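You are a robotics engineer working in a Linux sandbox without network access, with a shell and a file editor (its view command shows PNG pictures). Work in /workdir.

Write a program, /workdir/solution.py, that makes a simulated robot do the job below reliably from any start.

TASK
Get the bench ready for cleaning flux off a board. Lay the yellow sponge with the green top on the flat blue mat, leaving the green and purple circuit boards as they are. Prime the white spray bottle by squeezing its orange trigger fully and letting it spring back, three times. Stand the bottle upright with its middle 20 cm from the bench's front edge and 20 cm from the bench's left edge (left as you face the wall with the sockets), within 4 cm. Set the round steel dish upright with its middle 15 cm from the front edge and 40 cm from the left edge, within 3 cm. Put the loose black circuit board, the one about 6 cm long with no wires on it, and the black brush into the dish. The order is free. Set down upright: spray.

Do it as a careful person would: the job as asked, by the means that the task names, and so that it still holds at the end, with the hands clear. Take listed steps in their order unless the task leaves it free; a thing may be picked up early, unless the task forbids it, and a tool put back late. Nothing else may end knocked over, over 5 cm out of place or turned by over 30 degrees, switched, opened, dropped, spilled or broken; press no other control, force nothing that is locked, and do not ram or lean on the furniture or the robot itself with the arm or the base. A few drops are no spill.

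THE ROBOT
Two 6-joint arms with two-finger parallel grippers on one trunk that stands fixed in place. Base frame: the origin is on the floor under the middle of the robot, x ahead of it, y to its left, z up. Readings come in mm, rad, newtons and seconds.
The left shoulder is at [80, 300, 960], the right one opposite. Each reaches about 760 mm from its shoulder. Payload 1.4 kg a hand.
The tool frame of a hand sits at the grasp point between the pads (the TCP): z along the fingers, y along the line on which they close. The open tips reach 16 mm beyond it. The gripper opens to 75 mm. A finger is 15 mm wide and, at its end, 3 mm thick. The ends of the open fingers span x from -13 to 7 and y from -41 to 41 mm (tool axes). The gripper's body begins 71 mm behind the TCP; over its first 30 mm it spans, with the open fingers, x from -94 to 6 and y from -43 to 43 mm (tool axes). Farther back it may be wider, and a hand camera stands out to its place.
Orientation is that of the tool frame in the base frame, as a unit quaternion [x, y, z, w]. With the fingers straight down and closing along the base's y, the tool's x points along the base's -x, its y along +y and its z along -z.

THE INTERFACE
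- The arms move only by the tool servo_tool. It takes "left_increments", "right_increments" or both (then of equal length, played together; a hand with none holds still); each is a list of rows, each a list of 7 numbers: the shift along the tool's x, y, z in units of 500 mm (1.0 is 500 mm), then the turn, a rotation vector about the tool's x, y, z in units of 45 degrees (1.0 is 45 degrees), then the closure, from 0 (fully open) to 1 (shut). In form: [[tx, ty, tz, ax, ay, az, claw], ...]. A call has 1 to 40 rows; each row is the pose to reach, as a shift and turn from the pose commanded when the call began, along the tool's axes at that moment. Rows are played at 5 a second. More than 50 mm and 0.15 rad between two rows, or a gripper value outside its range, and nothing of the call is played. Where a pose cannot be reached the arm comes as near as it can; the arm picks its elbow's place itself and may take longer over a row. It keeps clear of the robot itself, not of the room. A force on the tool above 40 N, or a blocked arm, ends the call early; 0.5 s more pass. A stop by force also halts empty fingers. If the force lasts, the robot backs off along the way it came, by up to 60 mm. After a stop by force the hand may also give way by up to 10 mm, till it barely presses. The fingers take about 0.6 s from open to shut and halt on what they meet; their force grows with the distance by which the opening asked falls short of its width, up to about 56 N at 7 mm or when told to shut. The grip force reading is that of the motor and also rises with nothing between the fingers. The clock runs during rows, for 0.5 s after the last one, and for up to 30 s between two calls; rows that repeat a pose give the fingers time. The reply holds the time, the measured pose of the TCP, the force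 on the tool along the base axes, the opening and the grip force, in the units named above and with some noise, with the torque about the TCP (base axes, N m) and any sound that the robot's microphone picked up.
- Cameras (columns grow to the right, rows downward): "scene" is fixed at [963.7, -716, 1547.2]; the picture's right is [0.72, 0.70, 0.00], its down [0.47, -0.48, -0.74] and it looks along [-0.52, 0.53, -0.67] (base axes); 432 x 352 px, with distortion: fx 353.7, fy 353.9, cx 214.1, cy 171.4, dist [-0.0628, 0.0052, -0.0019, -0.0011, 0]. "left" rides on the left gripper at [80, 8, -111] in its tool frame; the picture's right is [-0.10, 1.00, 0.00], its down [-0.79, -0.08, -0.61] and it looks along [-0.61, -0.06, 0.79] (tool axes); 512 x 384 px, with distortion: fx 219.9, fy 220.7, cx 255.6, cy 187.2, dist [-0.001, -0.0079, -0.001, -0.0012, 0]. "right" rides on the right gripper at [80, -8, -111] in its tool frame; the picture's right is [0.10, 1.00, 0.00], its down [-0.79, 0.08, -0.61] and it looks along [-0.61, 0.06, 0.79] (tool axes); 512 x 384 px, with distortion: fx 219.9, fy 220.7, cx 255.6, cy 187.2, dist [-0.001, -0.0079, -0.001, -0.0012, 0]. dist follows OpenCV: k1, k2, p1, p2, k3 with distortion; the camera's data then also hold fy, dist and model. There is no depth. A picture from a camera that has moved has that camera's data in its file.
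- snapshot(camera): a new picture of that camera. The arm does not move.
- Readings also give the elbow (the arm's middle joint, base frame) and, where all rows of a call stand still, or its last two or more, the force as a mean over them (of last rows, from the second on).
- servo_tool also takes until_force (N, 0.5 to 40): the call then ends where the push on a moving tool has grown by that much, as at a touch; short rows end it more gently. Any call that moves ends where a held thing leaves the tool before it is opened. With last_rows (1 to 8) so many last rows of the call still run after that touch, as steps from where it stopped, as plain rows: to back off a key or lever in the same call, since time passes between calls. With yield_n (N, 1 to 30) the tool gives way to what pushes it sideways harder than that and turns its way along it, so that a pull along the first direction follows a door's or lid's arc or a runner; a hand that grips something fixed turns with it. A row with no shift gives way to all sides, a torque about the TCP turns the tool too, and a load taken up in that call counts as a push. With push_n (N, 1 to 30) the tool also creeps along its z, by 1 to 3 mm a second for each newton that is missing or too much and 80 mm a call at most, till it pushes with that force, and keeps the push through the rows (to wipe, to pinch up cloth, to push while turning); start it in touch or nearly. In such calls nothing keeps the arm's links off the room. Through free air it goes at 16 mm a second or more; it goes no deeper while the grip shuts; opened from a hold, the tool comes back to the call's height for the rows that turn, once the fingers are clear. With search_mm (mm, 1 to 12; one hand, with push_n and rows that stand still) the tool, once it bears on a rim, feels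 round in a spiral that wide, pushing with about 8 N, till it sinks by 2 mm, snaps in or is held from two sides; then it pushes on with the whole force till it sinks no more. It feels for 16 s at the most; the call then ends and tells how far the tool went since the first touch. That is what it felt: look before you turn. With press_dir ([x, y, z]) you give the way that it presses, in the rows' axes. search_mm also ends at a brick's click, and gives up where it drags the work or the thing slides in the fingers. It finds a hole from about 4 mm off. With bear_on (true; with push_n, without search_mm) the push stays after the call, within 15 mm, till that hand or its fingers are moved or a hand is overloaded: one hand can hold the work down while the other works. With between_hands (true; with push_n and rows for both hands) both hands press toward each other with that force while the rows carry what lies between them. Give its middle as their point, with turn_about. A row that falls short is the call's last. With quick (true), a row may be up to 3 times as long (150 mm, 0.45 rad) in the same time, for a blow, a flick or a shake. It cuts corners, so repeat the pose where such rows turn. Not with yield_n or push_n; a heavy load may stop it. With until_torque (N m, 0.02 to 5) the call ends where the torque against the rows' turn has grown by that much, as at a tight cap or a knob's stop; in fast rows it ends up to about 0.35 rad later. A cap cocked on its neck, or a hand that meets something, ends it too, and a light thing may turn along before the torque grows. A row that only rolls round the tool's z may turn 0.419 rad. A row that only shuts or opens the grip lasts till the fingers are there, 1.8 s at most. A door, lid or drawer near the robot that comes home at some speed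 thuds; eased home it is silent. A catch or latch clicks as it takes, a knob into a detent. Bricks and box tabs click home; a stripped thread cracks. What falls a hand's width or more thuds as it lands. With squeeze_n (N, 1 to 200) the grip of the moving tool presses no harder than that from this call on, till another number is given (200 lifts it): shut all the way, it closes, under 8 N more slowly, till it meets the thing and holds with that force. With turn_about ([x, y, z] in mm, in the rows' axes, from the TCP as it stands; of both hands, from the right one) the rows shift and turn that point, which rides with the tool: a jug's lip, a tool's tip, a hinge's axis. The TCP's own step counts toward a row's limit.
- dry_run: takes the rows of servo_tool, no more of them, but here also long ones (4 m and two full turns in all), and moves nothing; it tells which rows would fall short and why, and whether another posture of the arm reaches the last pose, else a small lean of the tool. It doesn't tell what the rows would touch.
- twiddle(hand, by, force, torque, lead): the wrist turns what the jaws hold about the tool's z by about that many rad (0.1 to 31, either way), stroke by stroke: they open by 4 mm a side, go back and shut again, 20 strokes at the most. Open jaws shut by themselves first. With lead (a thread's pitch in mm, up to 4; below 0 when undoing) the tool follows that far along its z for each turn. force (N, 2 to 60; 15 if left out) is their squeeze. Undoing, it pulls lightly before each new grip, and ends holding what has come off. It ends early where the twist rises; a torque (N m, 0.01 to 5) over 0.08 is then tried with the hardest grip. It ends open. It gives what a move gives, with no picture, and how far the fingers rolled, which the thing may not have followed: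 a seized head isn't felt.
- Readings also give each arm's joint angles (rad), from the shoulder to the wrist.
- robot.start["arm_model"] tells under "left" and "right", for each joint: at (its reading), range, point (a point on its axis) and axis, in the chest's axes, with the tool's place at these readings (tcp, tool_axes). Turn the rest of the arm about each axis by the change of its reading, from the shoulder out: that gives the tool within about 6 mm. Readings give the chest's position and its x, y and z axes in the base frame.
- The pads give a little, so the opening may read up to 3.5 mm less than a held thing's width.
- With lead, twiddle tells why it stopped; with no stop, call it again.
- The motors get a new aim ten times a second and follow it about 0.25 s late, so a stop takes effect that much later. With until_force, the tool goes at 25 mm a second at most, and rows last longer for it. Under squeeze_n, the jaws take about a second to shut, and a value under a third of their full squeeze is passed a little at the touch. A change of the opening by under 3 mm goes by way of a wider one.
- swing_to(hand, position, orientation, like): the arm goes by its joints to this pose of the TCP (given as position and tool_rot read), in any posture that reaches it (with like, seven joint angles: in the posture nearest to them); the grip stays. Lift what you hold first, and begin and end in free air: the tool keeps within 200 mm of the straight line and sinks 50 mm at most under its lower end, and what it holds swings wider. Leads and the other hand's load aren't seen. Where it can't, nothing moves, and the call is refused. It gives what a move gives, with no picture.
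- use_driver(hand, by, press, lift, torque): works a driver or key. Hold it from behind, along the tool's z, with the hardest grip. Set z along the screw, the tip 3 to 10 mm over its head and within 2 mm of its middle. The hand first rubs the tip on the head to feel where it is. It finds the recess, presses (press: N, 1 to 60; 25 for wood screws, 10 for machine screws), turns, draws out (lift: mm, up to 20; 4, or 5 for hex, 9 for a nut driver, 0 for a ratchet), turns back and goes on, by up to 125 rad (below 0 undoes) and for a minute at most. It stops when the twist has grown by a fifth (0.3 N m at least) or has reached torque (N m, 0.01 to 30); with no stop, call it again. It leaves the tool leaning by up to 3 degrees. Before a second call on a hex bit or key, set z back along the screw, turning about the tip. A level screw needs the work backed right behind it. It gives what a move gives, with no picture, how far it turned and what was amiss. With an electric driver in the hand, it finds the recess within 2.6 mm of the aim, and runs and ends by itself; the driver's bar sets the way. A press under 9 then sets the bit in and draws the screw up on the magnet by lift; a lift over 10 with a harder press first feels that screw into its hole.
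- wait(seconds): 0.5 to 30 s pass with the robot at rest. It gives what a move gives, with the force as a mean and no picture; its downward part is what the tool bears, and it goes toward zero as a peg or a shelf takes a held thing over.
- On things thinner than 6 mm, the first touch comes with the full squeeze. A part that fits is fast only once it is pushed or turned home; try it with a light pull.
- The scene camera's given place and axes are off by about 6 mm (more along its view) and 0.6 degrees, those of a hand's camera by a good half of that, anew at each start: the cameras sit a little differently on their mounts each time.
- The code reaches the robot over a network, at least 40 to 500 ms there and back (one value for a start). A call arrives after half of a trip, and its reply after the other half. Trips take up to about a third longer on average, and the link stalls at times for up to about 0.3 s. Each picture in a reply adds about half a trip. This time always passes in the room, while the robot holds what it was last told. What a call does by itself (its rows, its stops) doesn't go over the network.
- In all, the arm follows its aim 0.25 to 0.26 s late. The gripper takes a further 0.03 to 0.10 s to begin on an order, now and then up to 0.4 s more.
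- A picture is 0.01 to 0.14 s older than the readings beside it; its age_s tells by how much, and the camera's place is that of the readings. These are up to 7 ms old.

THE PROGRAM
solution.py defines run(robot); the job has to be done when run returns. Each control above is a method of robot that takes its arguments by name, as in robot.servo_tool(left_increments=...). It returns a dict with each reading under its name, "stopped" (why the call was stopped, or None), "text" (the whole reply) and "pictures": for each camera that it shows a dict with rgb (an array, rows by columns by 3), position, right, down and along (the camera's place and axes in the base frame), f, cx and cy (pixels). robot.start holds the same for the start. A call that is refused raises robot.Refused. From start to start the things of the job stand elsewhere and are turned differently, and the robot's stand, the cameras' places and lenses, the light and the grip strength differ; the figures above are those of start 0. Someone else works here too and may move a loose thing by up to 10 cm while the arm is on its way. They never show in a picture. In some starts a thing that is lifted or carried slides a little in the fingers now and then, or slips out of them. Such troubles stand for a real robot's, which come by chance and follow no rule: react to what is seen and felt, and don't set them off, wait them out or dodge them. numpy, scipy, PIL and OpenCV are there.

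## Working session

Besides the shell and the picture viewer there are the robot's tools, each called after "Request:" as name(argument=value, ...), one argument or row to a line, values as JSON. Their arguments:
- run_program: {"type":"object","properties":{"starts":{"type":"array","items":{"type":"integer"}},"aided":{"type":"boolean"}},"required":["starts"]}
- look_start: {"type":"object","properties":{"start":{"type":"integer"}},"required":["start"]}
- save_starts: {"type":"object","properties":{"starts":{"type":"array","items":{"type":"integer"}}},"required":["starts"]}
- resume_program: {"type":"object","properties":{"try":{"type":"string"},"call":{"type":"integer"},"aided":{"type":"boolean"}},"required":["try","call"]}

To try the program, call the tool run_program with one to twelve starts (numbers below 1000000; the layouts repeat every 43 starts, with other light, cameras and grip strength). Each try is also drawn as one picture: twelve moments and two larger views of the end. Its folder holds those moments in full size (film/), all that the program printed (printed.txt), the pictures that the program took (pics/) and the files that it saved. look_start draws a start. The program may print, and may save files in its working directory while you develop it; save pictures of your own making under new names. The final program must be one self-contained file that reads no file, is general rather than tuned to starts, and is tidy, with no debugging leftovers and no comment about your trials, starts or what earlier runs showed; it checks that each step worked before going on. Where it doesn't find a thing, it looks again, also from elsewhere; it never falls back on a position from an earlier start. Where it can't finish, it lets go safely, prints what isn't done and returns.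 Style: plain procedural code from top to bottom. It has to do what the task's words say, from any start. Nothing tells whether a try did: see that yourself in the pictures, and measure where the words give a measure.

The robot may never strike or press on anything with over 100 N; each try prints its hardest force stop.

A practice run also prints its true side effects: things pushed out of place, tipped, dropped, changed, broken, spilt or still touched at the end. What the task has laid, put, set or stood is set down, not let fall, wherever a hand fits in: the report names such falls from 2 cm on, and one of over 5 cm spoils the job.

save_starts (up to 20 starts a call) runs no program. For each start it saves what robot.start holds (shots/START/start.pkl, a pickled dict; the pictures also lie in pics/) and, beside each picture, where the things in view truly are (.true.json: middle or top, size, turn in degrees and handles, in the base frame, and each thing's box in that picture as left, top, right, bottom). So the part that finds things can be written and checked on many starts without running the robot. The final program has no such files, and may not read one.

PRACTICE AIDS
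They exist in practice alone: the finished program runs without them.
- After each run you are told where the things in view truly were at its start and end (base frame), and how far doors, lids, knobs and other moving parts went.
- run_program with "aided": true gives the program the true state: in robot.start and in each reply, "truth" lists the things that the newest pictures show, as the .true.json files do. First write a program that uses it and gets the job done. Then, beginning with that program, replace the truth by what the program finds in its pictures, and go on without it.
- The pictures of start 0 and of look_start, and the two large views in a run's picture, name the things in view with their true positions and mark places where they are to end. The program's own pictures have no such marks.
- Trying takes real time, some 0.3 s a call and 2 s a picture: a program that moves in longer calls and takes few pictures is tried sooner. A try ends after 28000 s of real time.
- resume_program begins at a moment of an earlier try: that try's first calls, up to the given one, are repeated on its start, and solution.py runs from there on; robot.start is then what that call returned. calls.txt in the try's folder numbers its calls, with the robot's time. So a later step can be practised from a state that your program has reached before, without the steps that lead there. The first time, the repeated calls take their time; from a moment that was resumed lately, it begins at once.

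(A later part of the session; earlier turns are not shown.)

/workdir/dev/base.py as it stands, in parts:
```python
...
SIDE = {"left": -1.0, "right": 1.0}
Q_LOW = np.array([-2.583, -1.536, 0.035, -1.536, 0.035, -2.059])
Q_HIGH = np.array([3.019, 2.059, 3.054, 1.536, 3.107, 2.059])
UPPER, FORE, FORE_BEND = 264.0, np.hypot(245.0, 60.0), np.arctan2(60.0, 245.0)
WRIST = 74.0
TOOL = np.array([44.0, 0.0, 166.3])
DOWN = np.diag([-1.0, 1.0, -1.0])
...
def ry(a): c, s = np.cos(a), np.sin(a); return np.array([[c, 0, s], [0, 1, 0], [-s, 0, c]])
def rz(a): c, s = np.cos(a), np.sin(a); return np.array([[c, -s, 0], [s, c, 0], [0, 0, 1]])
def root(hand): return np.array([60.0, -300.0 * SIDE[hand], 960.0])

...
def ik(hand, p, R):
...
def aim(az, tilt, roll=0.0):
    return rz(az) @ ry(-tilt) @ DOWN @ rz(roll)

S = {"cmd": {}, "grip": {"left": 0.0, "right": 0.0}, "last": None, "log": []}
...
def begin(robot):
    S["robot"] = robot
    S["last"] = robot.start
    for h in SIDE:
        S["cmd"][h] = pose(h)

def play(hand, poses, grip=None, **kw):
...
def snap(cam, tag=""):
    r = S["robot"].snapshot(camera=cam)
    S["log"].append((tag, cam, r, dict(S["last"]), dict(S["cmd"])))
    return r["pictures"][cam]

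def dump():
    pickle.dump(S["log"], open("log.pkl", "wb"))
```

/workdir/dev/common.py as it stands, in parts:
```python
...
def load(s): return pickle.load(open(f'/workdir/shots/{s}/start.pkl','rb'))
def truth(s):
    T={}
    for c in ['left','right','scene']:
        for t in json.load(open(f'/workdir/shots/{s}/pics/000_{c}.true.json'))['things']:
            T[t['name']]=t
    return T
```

```bash
cd /workdir; ls runs/004_start0 runs/004_start0/pics | head -30; head -c 1500 runs/004_start0/printed.txt | tail -c 300; cat > dev/mont.py <<'E'
import pickle,sys,cv2,numpy as np,glob
def mont(ims,cols,path,size=None):
    if size: ims=[cv2.resize(i,size,interpolation=cv2.INTER_CUBIC if i.shape[1]<size[0] else cv2.INTER_AREA) for i in ims]
    while len(ims)%cols: ims.append(np.zeros_like(ims[0]))
    cv2.imwrite(path,np.vstack([np.hstack(ims[i:i+cols]) for i in range(0,len(ims),cols)])[:,:,::-1])
def log(n):
    return pickle.load(open(glob.glob(f'/workdir/runs/{n:03d}_*/log.pkl')[0],'rb'))
E
python3 - <<'E'
import sys; sys.path.insert(0,'dev')
from mont import *
L=log(4)
ims=[e[2]['pictures'][e[1]]['rgb'] for e in L if e[1]=='right']
mont([ims[i] for i in (0,2,4,6,7,8,9,10,11,12,13,14)],4,'dev/a.png',(480,360))
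ims=[e[2]['pictures'][e[1]]['rgb'] for e in L if e[1]=='scene']
mont([ims[i] for i in (1,2,4,5,6,8)],3,'dev/b.png',(648,528))
E
```

```text
runs/004_start0:
calls.txt
film
film.png
log.pkl
pics
printed.txt
solution.py

runs/004_start0/pics:
000_left.json
000_left.png
000_right.json
000_right.png
000_scene.json
000_scene.png
003_right.json
003_right.png
006_right.json
006_right.png
008_right.json
008_right.png
010_right.json
010_right.png
013_right.json
013_right.png
015_right.json
015_right.png
018_right.json
018_right.png
s dish', 'centre': [473.0, -199.0, 821.0], 'size': [150.0, 146.0, 42.0], 'yaw': 140.0, 'tilt': 0, 'foot_top_z': [800.0, 842.0]}, {'name': 'spare controller board', 'centre': [611.0, -364.0, 806.0], 'size': [52.0, 29.0, 13.0], 'yaw': -51.0, 'tilt': 0, 'foot_top_z': [800.0, 813.0]}, {'name': 'flux bru
```

View /workdir/dev/a.png

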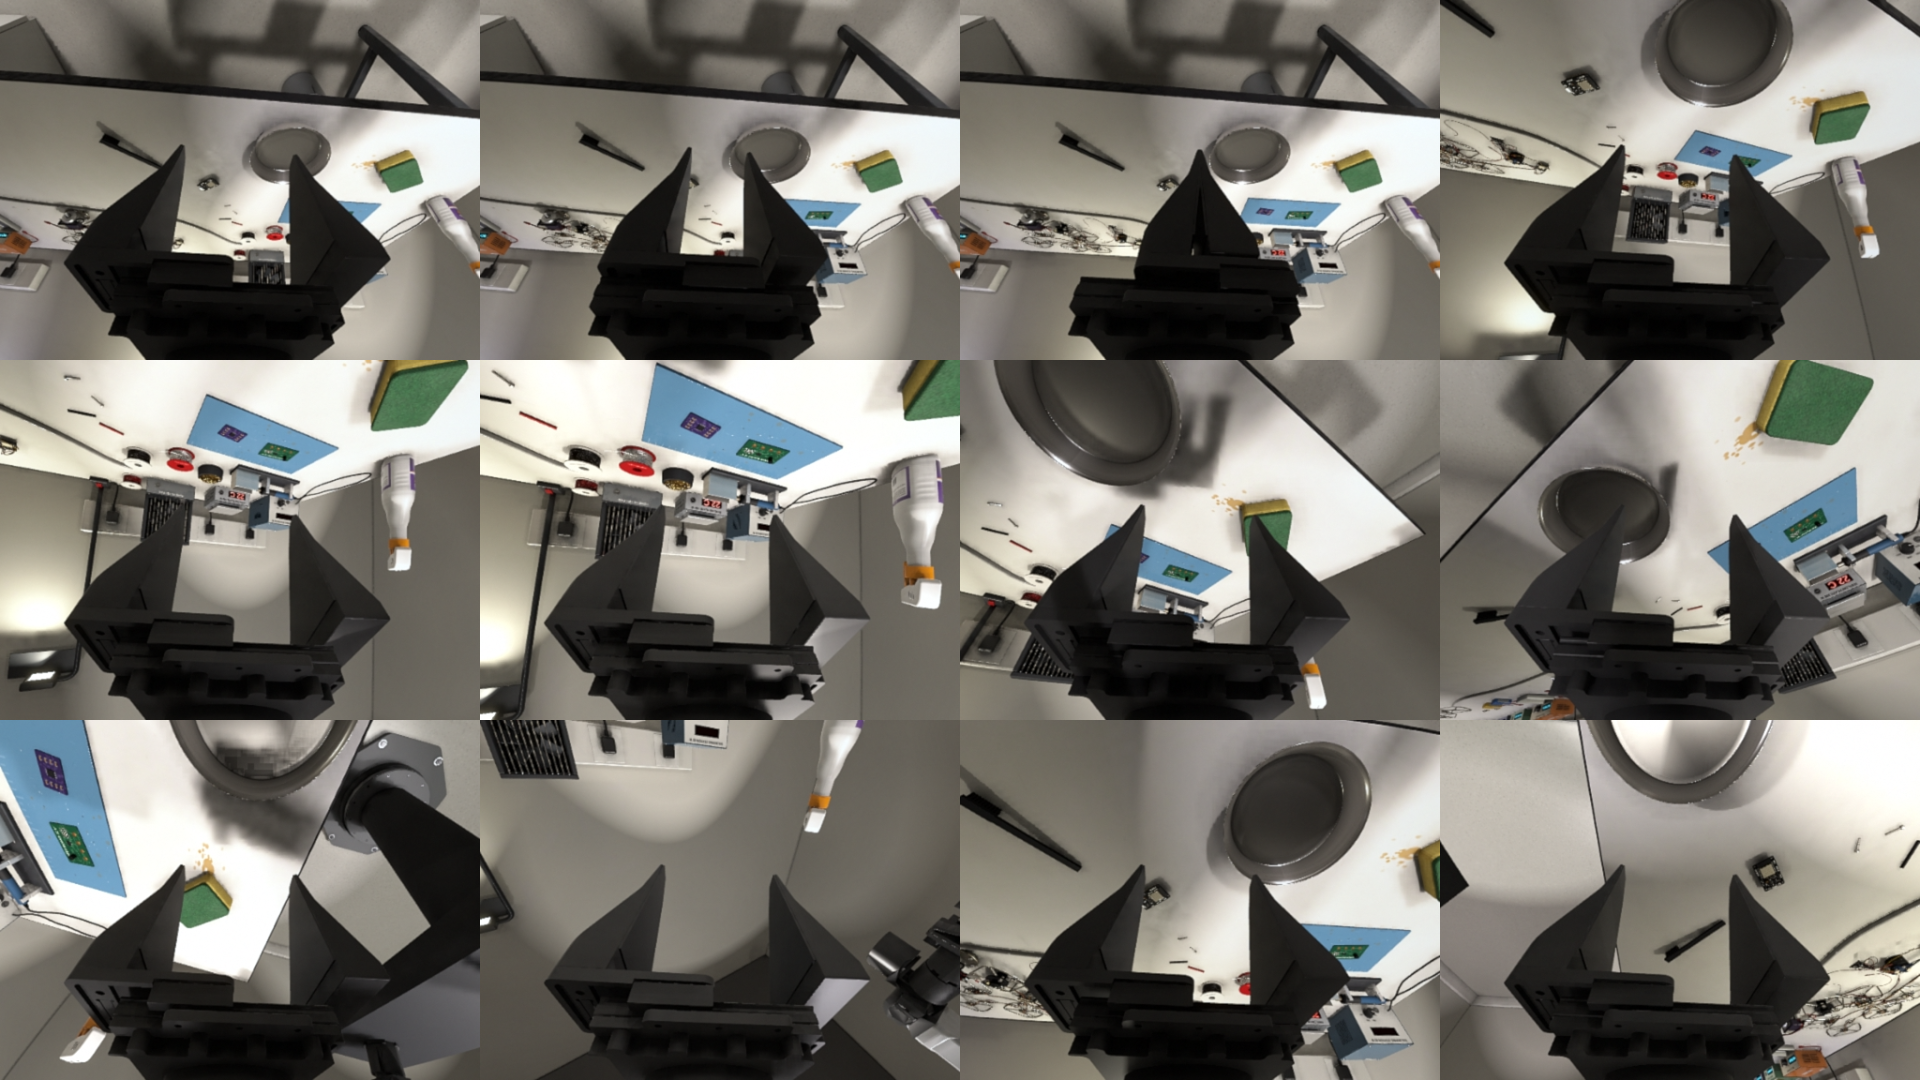

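View /workdir/dev/b.png

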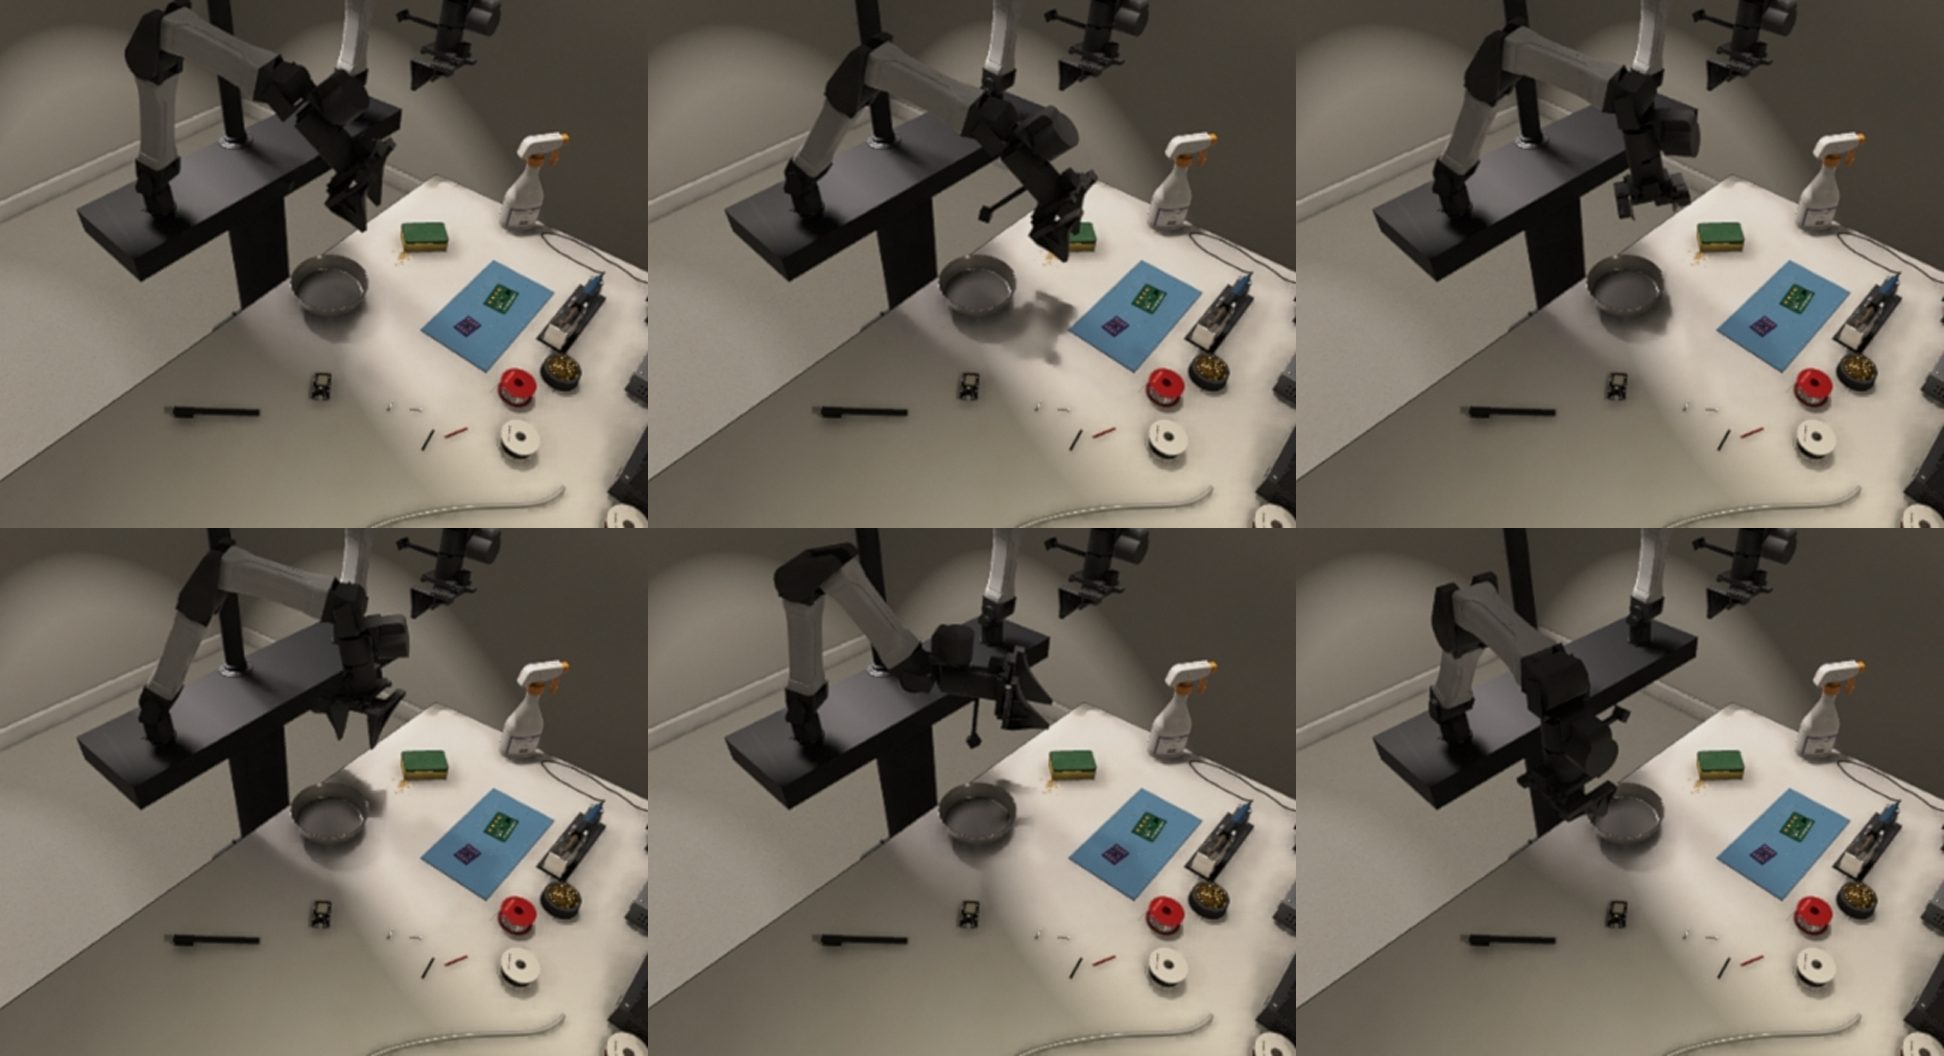

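```bash
cd /workdir; cat > dev/geo.py <<'E'
import numpy as np, cv2
from scipy.spatial.transform import Rotation as Rot
def camR(c): 
    R=np.array([c['right'],c['down'],c['along']],float).T
    u,_,v=np.linalg.svd(R); return u@v
def proj(c,P,R=None,pos=None):
    R=camR(c) if R is None else R; pos=c['position'] if pos is None else pos
    X=(np.asarray(P,float)-pos)@R
    z=np.maximum(X[...,2],1e-3);x=X[...,0]/z;y=X[...,1]/z
    k1,k2,p1,p2,k3=c['dist'];r2=np.minimum(x*x+y*y,3.0);f=1+k1*r2+k2*r2*r2+k3*r2**3
    return np.stack([c['f']*(x*f+2*p1*x*y+p2*(r2+2*x*x))+c['cx'],c['fy']*(y*f+p1*(r2+2*y*y)+2*p2*x*y)+c['cy']],-1)
def rect(t,z,size=None):
    a=np.radians(t['yaw']);u=np.array([np.cos(a),np.sin(a),0]);v=np.array([-np.sin(a),np.cos(a),0]);c=np.array([*t['centre'][:2],z])
    L,W=(size or t['size'])[:2]
    return np.array([c+u*L/2*i+v*W/2*j for i,j in((1,1),(-1,1),(-1,-1),(1,-1))])
def dense(P,n=20,closed=True):
    P=np.asarray(P,float);Q=np.roll(P,-1,0)
    if not closed: P,Q=P[:-1],Q[:-1]
    return np.concatenate([np.linspace(a,b,n) for a,b in zip(P,Q)])
def circ(c,r,z,n=60):
    a=np.linspace(0,2*np.pi,n);return np.c_[c[0]+r*np.cos(a),c[1]+r*np.sin(a),np.full(n,z)]
def draw(im,uv,k,col=(255,0,0)):
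    for p in uv:
        if abs(p).max()<3000: cv2.circle(im,(int(round((p[0]+.5)*k-.5)),int(round((p[1]+.5)*k-.5))),1,col,-1)
E
python3 - <<'E'
import sys; sys.path.insert(0,'dev')
from mont import *; from geo import *; from common import *
L=log(4);T=truth(0)
out=[]
for e in [L[i] for i in (0,6,10,12,14,16)]:
    c=e[2]['pictures'][e[1]];im=cv2.resize(c['rgb'],None,fx=1.25,fy=1.25)
    for P in [dense(rect(T['blue heat-proof board'],804)),circ(T['parts dish']['centre'],74,842),dense([[380,-700,800],[380,300,800],[1000,300,800]],80,False),dense(rect(T['spare controller board'],810),5)]:
        draw(im,proj(c,P),1.25)
    for t in e[2]['truth'] if isinstance(e[2]['truth'],list) else []:
        if 'box' in t: b=(np.array(t['box'])*1.25).astype(int); cv2.rectangle(im,b[:2],b[2:],(0,255,0))
    out.append(im)
print(L[10][2]['truth'])
mont(out,3,'dev/a.png')
E
```

```text
[{'name': 'sponge', 'centre': [513.0, 57.0, 816.0], 'corners': [[566.0, 67.0, 817.0], [523.0, 110.0, 803.0], [460.0, 46.0, 803.0], [503.0, 4.0, 803.0]], 'top_z': 832.0}, {'name': 'blue heat-proof board', 'centre': [725.0, -20.0, 802.0], 'size': [260.0, 140.0, 4.0], 'yaw': -90.0, 'tilt': 0, 'foot_top_z': [800.0, 804.0]}, {'name': 'flux remover spray', 'centre': [636.0, 261.0, 912.0], 'size': [99.0, 52.0, 225.0], 'yaw': -128.0, 'tilt': 0, 'foot_top_z': [800.0, 1025.0]}, {'name': 'flux remover spray trigger', 'centre': [655.0, 285.0, 980.0], 'handles': [[659.0, 290.0, 975.0]], 'moves': 'turns', 'axis': [-0.79, 0.61, 0.0], 'pivot': [653.0, 281.0, 1003.0], 'now': -0.0, 'shut_open': [0.0, 20.0]}, {'name': 'bench left corner', 'top': [550.0, 70.0, 800.0], 'size': [400.0, 280.0], 'yaw': -90.0}, {'name': 'parts dish', 'centre': [473.0, -199.0, 821.0], 'size': [150.0, 146.0, 42.0], 'yaw': 140.0, 'tilt': 0, 'foot_top_z':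 [800.0, 842.0]}, {'name': 'spare controller board', 'centre': [611.0, -364.0, 806.0], 'size': [52.0, 29.0, 13.0], 'yaw': -51.0, 'tilt': 0, 'foot_top_z': [800.0, 813.0]}, {'name': 'flux brush', 'centre': [524.0, -516.0, 805.0], 'size': [136.0, 12.0, 18.0], 'yaw': -134.0, 'tilt': 7, 'foot_top_z': [788.0, 822.0]}, {'name': 'purple pasted board', 'centre': [715.0, -85.0, 806.0], 'size': [44.0, 32.0, 3.0], 'yaw': -98.0, 'tilt': 0, 'foot_top_z': [804.0, 807.0]}, {'name': 'green power board', 'centre': [725.0, 20.0, 809.0], 'size': [70.0, 46.0, 11.0], 'yaw': -84.0, 'tilt': 0, 'foot_top_z': [804.0, 815.0]}, {'name': 'M3 screw', 'centre': [749.0, -291.0, 803.0], 'size': [5.0, 19.0, 5.0], 'yaw': -50.0, 'tilt': 1, 'foot_top_z': [800.0, 805.0]}, {'name': 'solder reel', 'centre': [850.0, -161.0, 814.0], 'size': [79.0, 58.0, 28.0], 'yaw': -90.0, 'tilt': 0, 'foot_top_z': [800.0, 828.0]}, {'name': 'red shrink sleeve', 'centre': [820.0, -280.0, 802.0], 'size': [5.0, 40.0, 4.0], 'yaw': -25.0, 'tilt': 0, 'foot_top_z': [800.0, 804.0]}, {'name': 'brass wool pot', 'centre': [890.0, -70.0, 816.0], 'size': [66.0, 66.0, 32.0], 'yaw': -90.0, 'tilt': 0, 'foot_top_z': [800.0, 832.0]}, {'name': 'black shrink sleeve', 'centre': [795.0, -320.0, 802.0], 'size': [5.0, 40.0, 4.0], 'yaw': 10.0, 'tilt': 0, 'foot_top_z': [800.0, 804.0]}, {'name': 'iron stand', 'centre': [850.0, 70.0, 825.0], 'size': [186.0, 56.0, 50.0], 'yaw': -90.0, 'tilt': 0, 'foot_top_z': [800.0, 850.0]}]
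```

View /workdir/dev/a.png

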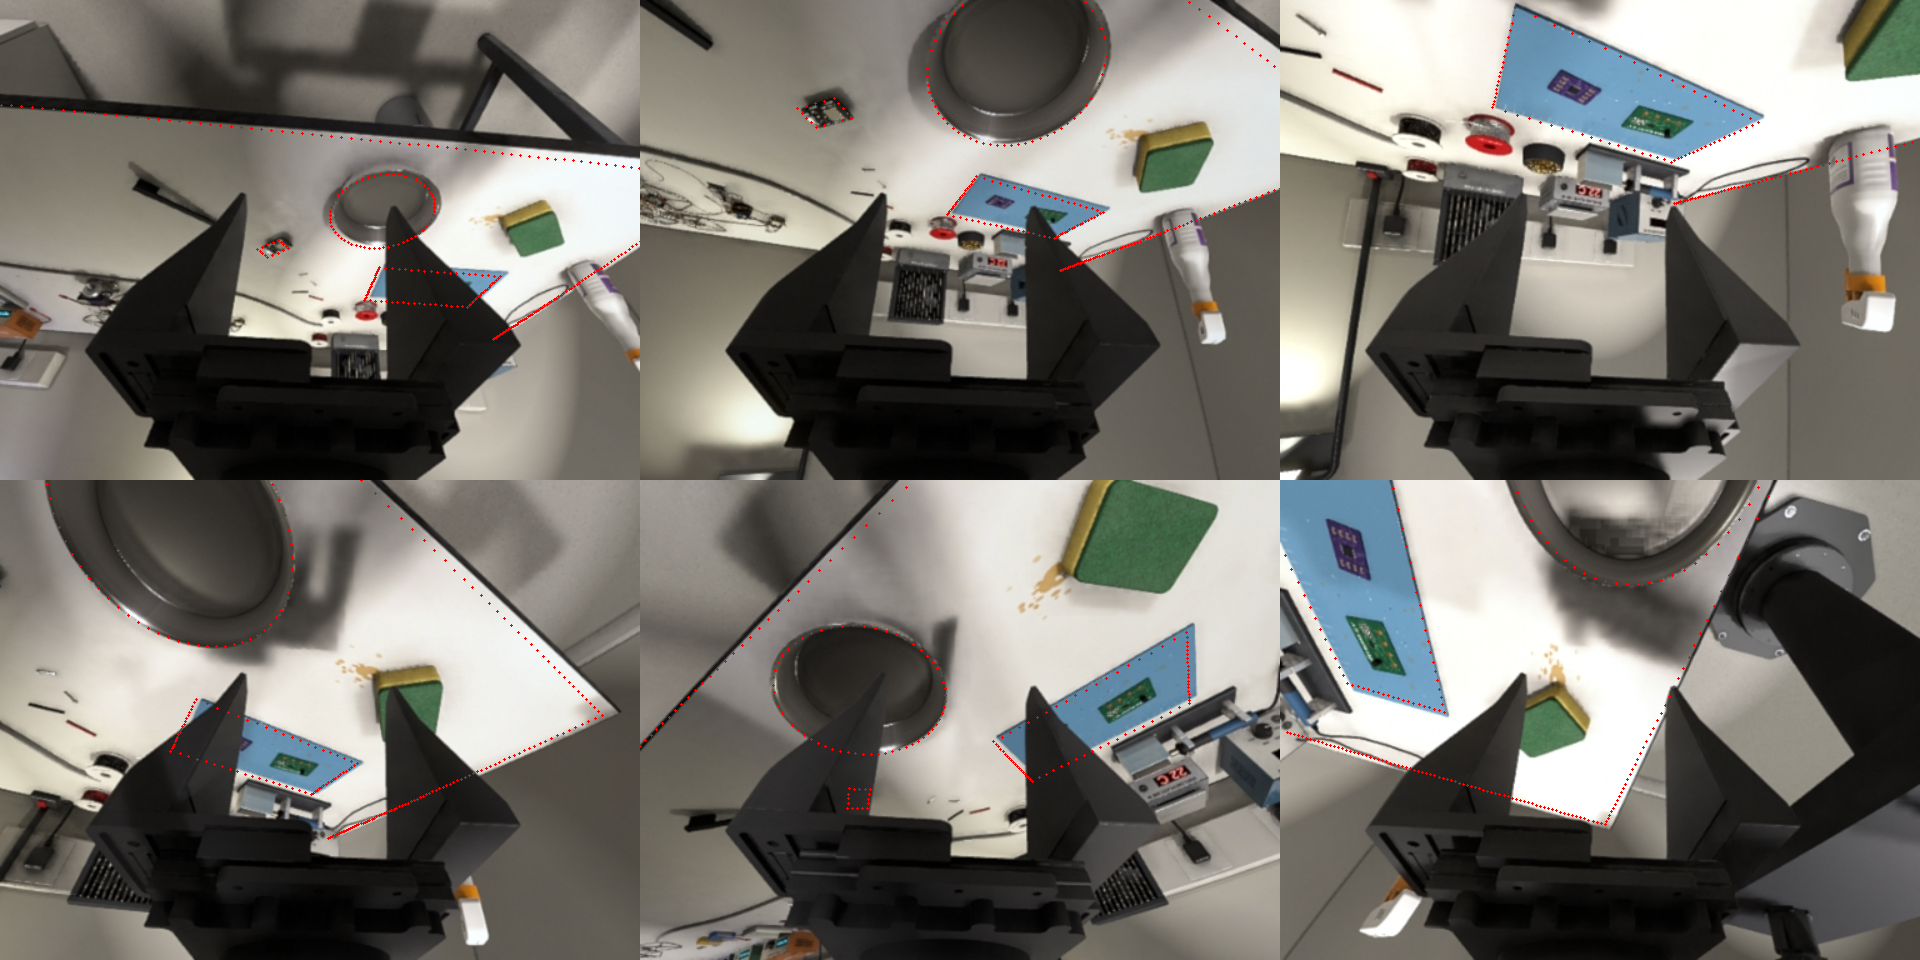

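```bash
cd /workdir; python3 - <<'E'
import sys; sys.path.insert(0,'dev')
from mont import *; from geo import *; from common import *
out=[]
for s,h in [(2,'right'),(3,'right'),(5,'right'),(6,'right'),(7,'right'),(8,'right'),(12,'left'),(14,'left'),(20,'left'),(26,'left'),(27,'left'),(29,'left')]:
    T=truth(s);c=load(s)['pictures'][h];im=c['rgb'].copy()
    B=T.get('bench left corner',{'top':[500,70]})['top'];fx,ly=B[0]-170,B[1]+230
    for P in [dense(rect(T['blue heat-proof board'],804),10),circ(T['parts dish']['centre'],74,842,30),dense([[fx,-700,800],[fx,ly,800],[1000,ly,800]],50,False),dense(rect(T['spare controller board'],810),3)]:
        draw(im,proj(c,P),1)
    for t in json.load(open(f'shots/{s}/pics/000_{h}.true.json'))['things']:
        if 'box' in t: b=np.array(t['box']); cv2.rectangle(im,b[:2],b[2:],(0,255,0))
    out.append(im[:300])
mont(out,4,'dev/a.png')
E
```

```text
(no output)
```

View /workdir/dev/a.png

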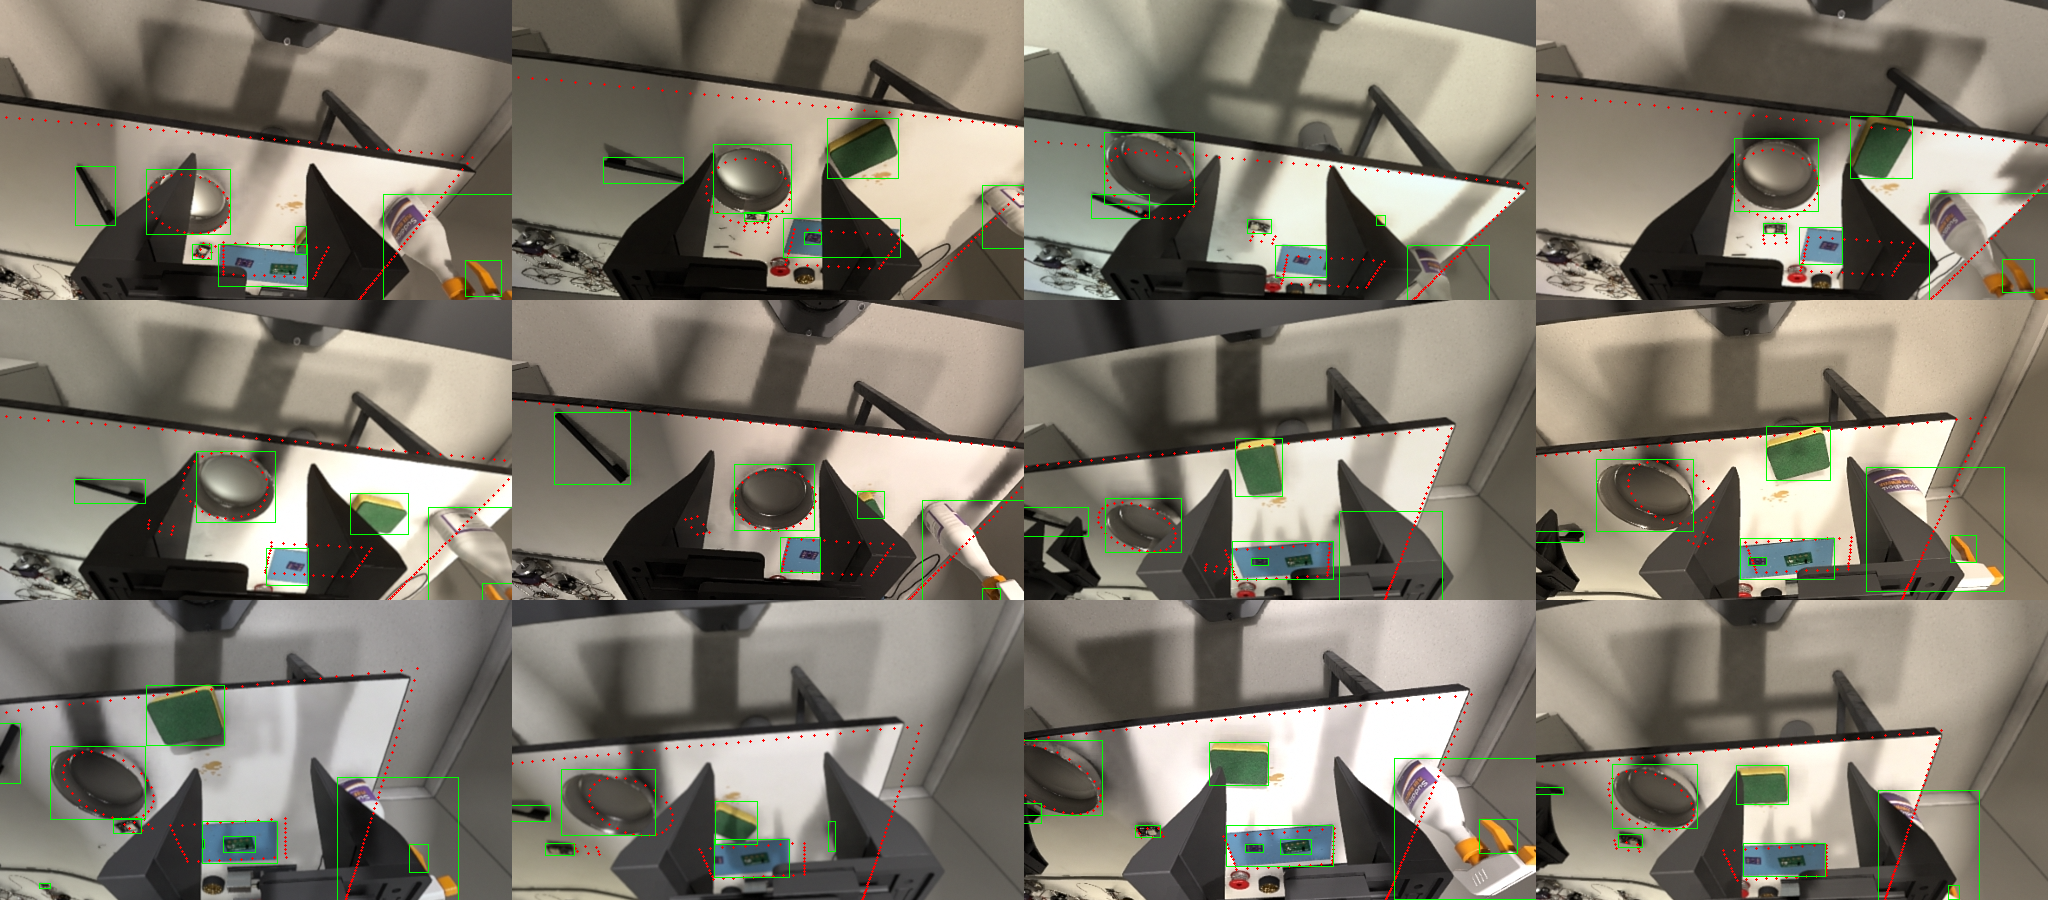

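```bash
cd /workdir; cat > dev/plan.py <<'E'

def rots(axis, a):
    return Rot.from_rotvec(np.outer(a, np.eye(3)[axis])).as_matrix()

def chain(hand, Q):
    Q = np.atleast_2d(Q); s = SIDE[hand]
    A = rots(2, s * Q[:, 0])
    j2 = root(hand) + A[:, :, 0] * 20.0
    j3 = j2 + (A @ rots(1, Q[:, 1]))[:, :, 2] * UPPER
    j4 = j3 + (A @ rots(1, Q[:, 1] + Q[:, 2] - FORE_BEND))[:, :, 2] * FORE
    L = A @ rots(1, Q[:, 1] + Q[:, 2] + Q[:, 3] - np.pi)
    w = j4 - L[:, :, 2] * WRIST
    R = L @ rots(0, -s * (Q[:, 4] - np.pi / 2)) @ rots(2, -s * Q[:, 5]) @ DOWN
    return w + R @ TOOL, R, j2, j3, j4, w, L

def hand_balls(width):
    b = []
    for s in (-1, 1):
        y = s * width / 2
        b += [(-3, y + 2 * s, 9, 8), (-6, y + 4 * s, -8, 12), (-12, y + 7 * s, -28, 17), (-8, y + 11 * s, -58, 18), (-38, y + 9 * s, -55, 18), (-70, y + 9 * s, -72, 22)]
    b += [(x, y, -88, 22) for x in (-12, -44, -76) for y in (-28, 0, 28)]
    b += [(-44, 0, -125, 36), (80, 0, -113, 20), (45, 0, -125, 12), (10, 0, -135, 12)]
    return np.array(b, float)

def balls(hand, Q, width, load=None):
    p, R, j2, j3, j4, w, L = chain(hand, Q)
    hb = hand_balls(width)
    if load is not None: hb = np.vstack([hb, load])
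    pts = p[:, None] + hb[:, :3] @ R.transpose(0, 2, 1)
    arm = [w, w + 48 * L[:, :, 0], (w + j4) / 2, j4] + [j4 + (j3 - j4) * k / 5 for k in range(1, 6)]
    return np.concatenate([pts, np.stack(arm, 1)], 1), np.r_[hb[:, 3], np.full(len(arm), 42.0)]

def clearance(hand, Q, width, obst, load=None):
    P, r = balls(hand, Q, width, load)
    d = P[..., 2] - 800.0
    d = np.minimum(d, np.maximum(P[..., 0] - 170.0, P[..., 2] - 915.0))
    for x, y, rad, z0, z1 in obst:
        a = np.hypot(P[..., 0] - x, P[..., 1] - y) - rad
        b = np.maximum(P[..., 2] - z1, z0 - P[..., 2])
        d = np.minimum(d, np.hypot(np.maximum(a, 0), np.maximum(b, 0)) + np.minimum(np.maximum(a, b), 0))
    return (d - r).min(1)

def route(hand, qa, qb, width, obst, load=None, margin=30.0):
    ca, cb = clearance(hand, [qa, qb], width, obst, load)
    def free(a, b):
        Q = np.linspace(a, b, int(np.abs(b - a).max() / 0.03) + 2)
        need = np.minimum(margin, np.minimum(ca - 1 + 150 * np.abs(Q - qa).max(1), cb - 1 + 150 * np.abs(Q - qb).max(1)))
        return (clearance(hand, Q, width, obst, load) >= need).all()
    if free(qa, qb): return [qa, qb]
    rng = np.random.default_rng(0)
    trees = [[[qa]], [[qb]]]
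    for k in range(1500):
        mine, other = trees[k % 2], trees[1 - k % 2]
        path = mine[rng.integers(len(mine))]
        q = np.clip(path[-1] + rng.normal(0, 0.3, 6), np.maximum(Q_LOW + 0.03, [-1.4, -1, 0.45, -2, 0, -3]), np.minimum(Q_HIGH - 0.03, [1.4, 3, 2.7, 2, 4, 3]))
        if not free(path[-1], q): continue
        mine.append(path + [q])
        near = min(other, key=lambda t: np.abs(t[-1] - q).sum())
        if free(q, near[-1]):
            full = mine[-1] + near[::-1]
            full = full[::-1] if k % 2 else full
            out, i = [full[0]], 0
            while i < len(full) - 1:
                i = next(j for j in range(len(full) - 1, i, -1) if j == i + 1 or free(full[i], full[j]))
                out.append(full[i])
            return out
    return None

def go(hand, p, R, obst, grip=None, load=None):
    qa = ik(hand, *S["cmd"][hand])[0]; qb, sp, mg = ik(hand, p, R)
    if sp < 0 or mg < 0: print("unreachable", p, sp, mg, qb); return None
    way = route(hand, qa, qb, 75, obst, load)
    if way is None: print("no route"); return None
    poses = []
    for a, b in zip(way, way[1:]):
        n = 1
        while True:
            P, Rs = chain(hand, np.linspace(a, b, n + 1))[:2]
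            if np.linalg.norm(np.diff(P, axis=0), axis=1).max() < 45 and Rot.from_matrix(Rs[:-1].transpose(0, 2, 1) @ Rs[1:]).magnitude().max() < 0.14: break
            n += 1
        poses += list(zip(P[1:], Rs[1:])) + [(P[-1], Rs[-1])]
    return play(hand, poses, grip)

def park_pose(hand):
    s = SIDE[hand]
    return np.array([200.0, -s * 420, 1060]), aim(-s * 0.7, 0.35)

def tr(r=None):
    return {t["name"]: t for t in (r or S["last"])["truth"]}

def true_obst(T):
    o = []
    for n, rad, top in [("flux remover spray", 55, 1025), ("parts dish", 76, 842), ("sponge", 55, 832)]:
        if n in T: o.append((*T[n]["centre"][:2], rad, 800, top))
    return o
E
cat > dev/e2.py <<'E'
def run(robot):
    begin(robot)
    T = tr(); ob = true_obst(T)
    mat = np.array(T["blue heat-proof board"]["centre"])
    for h in SIDE: go(h, *park_pose(h), ob)
    snap("scene", "parked")
    rng = np.random.default_rng(1)
    for h in SIDE:
        n = 0
        while n < 22:
            p = np.array([rng.uniform(380, 700), mat[1] + rng.uniform(-300, 300), rng.uniform(850, 1020)])
            R = rz(rng.uniform(-1.2, 1.2)) @ ry(-rng.uniform(0, 1.1)) @ DOWN @ rz(rng.uniform(-1.3, 1.3))
            q, sp, mg = ik(h, p, R)
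            if sp < 8 or mg < 0.05 or clearance(h, q, 75, ob)[0] < 35: continue
            C = p + R @ [80, 0, -111]
            corners = mat + np.array([[70, 130, 0], [-70, 130, 0], [70, -130, 0], [-70, -130, 0]])
            X = (corners - C) @ R @ np.array([[0, 1, 0], [-.79, 0, -.61], [-.61, 0, .79]]).T
            u, v = X[:, 0] / X[:, 2], X[:, 1] / X[:, 2]
            vis = (X[:, 2] > 0) & (abs(u) < 1.05) & (v > -0.75) & (v < -0.15 + 0.7 * np.maximum(abs(u) - 0.3, 0))
            if vis.sum() < 4: continue
            if go(h, p, R, ob) is None: continue
            snap(h, "cal"); n += 1
        go(h, *park_pose(h), ob)
    dump()
E
cat dev/base.py dev/plan.py dev/e2.py > solution.py
cat > dev/fake.py <<'E'
import sys,time; sys.path.insert(0,'/workdir'); sys.path.insert(0,'/workdir/dev')
import solution as s, common
class F:
    def __init__(self,n): self.start=common.load(n); self.start['truth']=list(common.truth(n).values())
    def servo_tool(self,**k):
        for a,rows in k.items():
            if a.endswith('increments'): print(a,len(rows),end='; ')
        return dict(self.start)
    def snapshot(self,camera): return dict(self.start)
s.dump=lambda:None
t=time.time(); s.run(F(int(sys.argv[1]))); print(time.time()-t)
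E
timeout 300 python3 dev/fake.py 5
```

```text
left_increments 7; right_increments 10; left_increments 8; left_increments 14; left_increments 5; left_increments 13; left_increments 13; left_increments 6; left_increments 9; left_increments 7; left_increments 3; left_increments 8; left_increments 9; left_increments 10; left_increments 6; left_increments 4; left_increments 10; left_increments 4; left_increments 6; left_increments 9; left_increments 7; left_increments 5; left_increments 12; left_increments 7; left_increments 17; right_increments 18; right_increments 9; right_increments 3; right_increments 8; right_increments 8; right_increments 12; right_increments 8; right_increments 7; right_increments 7; right_increments 7; right_increments 11; right_increments 11; right_increments 5; right_increments 5; right_increments 5; right_increments 6; right_increments 8; right_increments 7; right_increments 8; right_increments 6; right_increments 11; right_increments 14; right_increments 14; 1.7805485725402832
```

Request:
run_program(
  starts=[5,14,26,3],
  aided=true,
)

```text
start 5: the program ran to its end; ended at 126 s after 93 calls; force stops 0; side effects: none; picture: runs/005_start5/film.png
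truly, at the start (base frame, mm): sponge middle [544.0, 121.0, 816.0]; blue heat-proof board middle [725.0, 80.0, 802.0], turned -90.0 degrees; flux remover spray middle [623.0, 321.0, 912.0], turned -111.0 degrees; flux remover spray trigger middle [634.0, 349.0, 980.0], turned to -0.0 degrees (shut 0.0, open 20.0); bench left corner top [550.0, 170.0, 800.0], turned -90.0 degrees; parts dish middle [432.0, -316.0, 821.0], turned 91.0 degrees; spare controller board middle [584.0, -117.0, 806.0], turned 81.0 degrees; flux brush middle [576.0, -426.0, 805.0], turned 73.0 degrees
truly, at the end (base frame, mm): sponge middle [544.0, 121.0, 816.0]; blue heat-proof board middle [725.0, 80.0, 802.0], turned -90.0 degrees; flux remover spray middle [623.0, 321.0, 912.0], turned -111.0 degrees; flux remover spray trigger middle [634.0, 349.0, 980.0], turned to -0.0 degrees (shut 0.0, open 20.0); bench left corner top [550.0, 170.0, 800.0], turned -90.0 degrees; parts dish middle [432.0, -316.0, 821.0], turned 91.0 degrees; spare controller board middle [584.0, -117.0, 806.0], turned 81.0 degrees; flux brush middle [576.0, -426.0, 805.0], turned 73.0 degrees
truly, parts that move: flux remover spray trigger turns from 0 (shut) to 20 (open) degrees: -0 at the start, -0 to -0 on the way, -0 at the end

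start 14: the program ran to its end; ended at 137 s after 93 calls; force stops 0; side effects: none; picture: runs/005_start14/film.png
truly, at the start (base frame, mm): sponge middle [361.0, 132.0, 816.0]; blue heat-proof board middle [675.0, 80.0, 802.0], turned -90.0 degrees; flux remover spray middle [437.0, 303.0, 912.0], turned -91.0 degrees; flux remover spray trigger middle [437.0, 334.0, 980.0], turned to -0.0 degrees (shut 0.0, open 20.0); bench left corner top [500.0, 170.0, 800.0], turned -90.0 degrees; parts dish middle [412.0, -134.0, 821.0], turned -129.0 degrees; spare controller board middle [579.0, -154.0, 806.0], turned 119.0 degrees; flux brush middle [512.0, -404.0, 805.0], turned 88.0 degrees; black shrink sleeve middle [745.0, -220.0, 802.0], turned 10.0 degrees; red shrink sleeve middle [770.0, -180.0, 802.0], turned -25.0 degrees; purple pasted board middle [665.0, 15.0, 806.0], turned -98.0 degrees
truly, at the end (base frame, mm): sponge middle [361.0, 132.0, 816.0]; blue heat-proof board middle [675.0, 80.0, 802.0], turned -90.0 degrees; flux remover spray middle [437.0, 303.0, 912.0], turned -91.0 degrees; flux remover spray trigger middle [437.0, 334.0, 980.0], turned to -0.0 degrees (shut 0.0, open 20.0); bench left corner top [500.0, 170.0, 800.0], turned -90.0 degrees; parts dish middle [412.0, -134.0, 821.0], turned -129.0 degrees; spare controller board middle [579.0, -154.0, 806.0], turned 119.0 degrees; flux brush middle [512.0, -404.0, 805.0], turned 88.0 degrees
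truly, parts that move: flux remover spray trigger turns from 0 (shut) to 20 (open) degrees: -0 at the start, -0 to -0 on the way, -0 at the end; station heat dial turns from -80 (shut) to 80 (open) degrees: -80 at the start, -80 to -80 on the way, -80 at the end; station power key slides from 0 (shut) to 2 (open) mm: -0 at the start, -0 to -0 on the way, -0 at the end

start 26: the program ran to its end; ended at 145 s after 93 calls; force stops 0; side effects: none; picture: runs/005_start26/film.png
truly, at the start (base frame, mm): sponge middle [519.0, 33.0, 816.0]; blue heat-proof board middle [675.0, 30.0, 802.0], turned -90.0 degrees; flux remover spray middle [552.0, 276.0, 912.0], turned -3.0 degrees; flux remover spray trigger middle [521.0, 278.0, 980.0], turned to -0.0 degrees (shut 0.0, open 20.0); bench left corner top [500.0, 120.0, 800.0], turned -90.0 degrees; parts dish middle [428.0, -168.0, 821.0], turned -57.0 degrees; spare controller board middle [576.0, -379.0, 806.0], turned 72.0 degrees; flux brush middle [442.0, -394.0, 805.0], turned 73.0 degrees
truly, at the end (base frame, mm): sponge middle [519.0, 33.0, 816.0]; blue heat-proof board middle [675.0, 30.0, 802.0], turned -90.0 degrees; flux remover spray middle [552.0, 276.0, 912.0], turned -3.0 degrees; flux remover spray trigger middle [521.0, 278.0, 980.0], turned to -0.0 degrees (shut 0.0, open 20.0); bench left corner top [500.0, 120.0, 800.0], turned -90.0 degrees; parts dish middle [428.0, -168.0, 821.0], turned -57.0 degrees; spare controller board middle [576.0, -379.0, 806.0], turned 72.0 degrees; flux brush middle [442.0, -394.0, 805.0], turned 73.0 degrees
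truly, parts that move: flux remover spray trigger turns from 0 (shut) to 20 (open) degrees: -0 at the start, -0 to -0 on the way, -0 at the end

start 3: the program ran to its end; ended at 163 s after 93 calls; force stops 0; side effects: none; picture: runs/005_start3/film.png
truly, at the start (base frame, mm): sponge middle [399.0, -77.0, 816.0]; blue heat-proof board middle [675.0, -20.0, 802.0], turned -90.0 degrees; flux remover spray middle [468.0, 251.0, 912.0], turned 83.0 degrees; flux remover spray trigger middle [464.0, 221.0, 980.0], turned to -0.0 degrees (shut 0.0, open 20.0); bench left corner top [500.0, 70.0, 800.0], turned -90.0 degrees; parts dish middle [482.0, -259.0, 821.0], turned -82.0 degrees; spare controller board middle [599.0, -238.0, 806.0], turned -91.0 degrees; flux brush middle [505.0, -459.0, 805.0], turned -104.0 degrees; purple pasted board middle [665.0, -85.0, 806.0], turned -98.0 degrees
truly, at the end (base frame, mm): sponge middle [399.0, -77.0, 816.0]; blue heat-proof board middle [675.0, -20.0, 802.0], turned -90.0 degrees; flux remover spray middle [468.0, 251.0, 912.0], turned 83.0 degrees; flux remover spray trigger middle [464.0, 221.0, 980.0], turned to -0.0 degrees (shut 0.0, open 20.0); bench left corner top [500.0, 70.0, 800.0], turned -90.0 degrees; parts dish middle [482.0, -259.0, 821.0], turned -82.0 degrees; spare controller board middle [599.0, -238.0, 806.0], turned -91.0 degrees; flux brush middle [505.0, -459.0, 805.0], turned -104.0 degrees
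truly, parts that move: flux remover spray trigger turns from 0 (shut) to 20 (open) degrees: -0 at the start, -0 to -0 on the way, -0 at the end; station heat dial turns from -80 (shut) to 80 (open) degrees: -80 at the start, -80 to -80 on the way, -80 at the end
```

```bash
cd /workdir; sed -i "s|def log(n):|def log(n,s='*'):|; s|runs/{n:03d}_\*/|runs/{n:03d}_start{s}/|" dev/mont.py; python3 - <<'E'
import sys; sys.path.insert(0,'dev')
from mont import *; from geo import *; from common import *
L=log(5,14);T=truth(14)
out=[]
for e in L[1::3][:15]:
    c=e[2]['pictures'][e[1]];im=c['rgb'].copy()
    for P in [dense(rect(T['blue heat-proof board'],804)),circ(T['parts dish']['centre'],74,842),dense([[330,-700,800],[330,400,800],[1000,400,800]],80,False)]:
        draw(im,proj(c,P),1)
    out.append(im[:300])
out.append(cv2.resize(L[0][2]['pictures']['scene']['rgb'],(512,300)))
mont(out,4,'dev/a.png')
E
```

```text
(no output)
```

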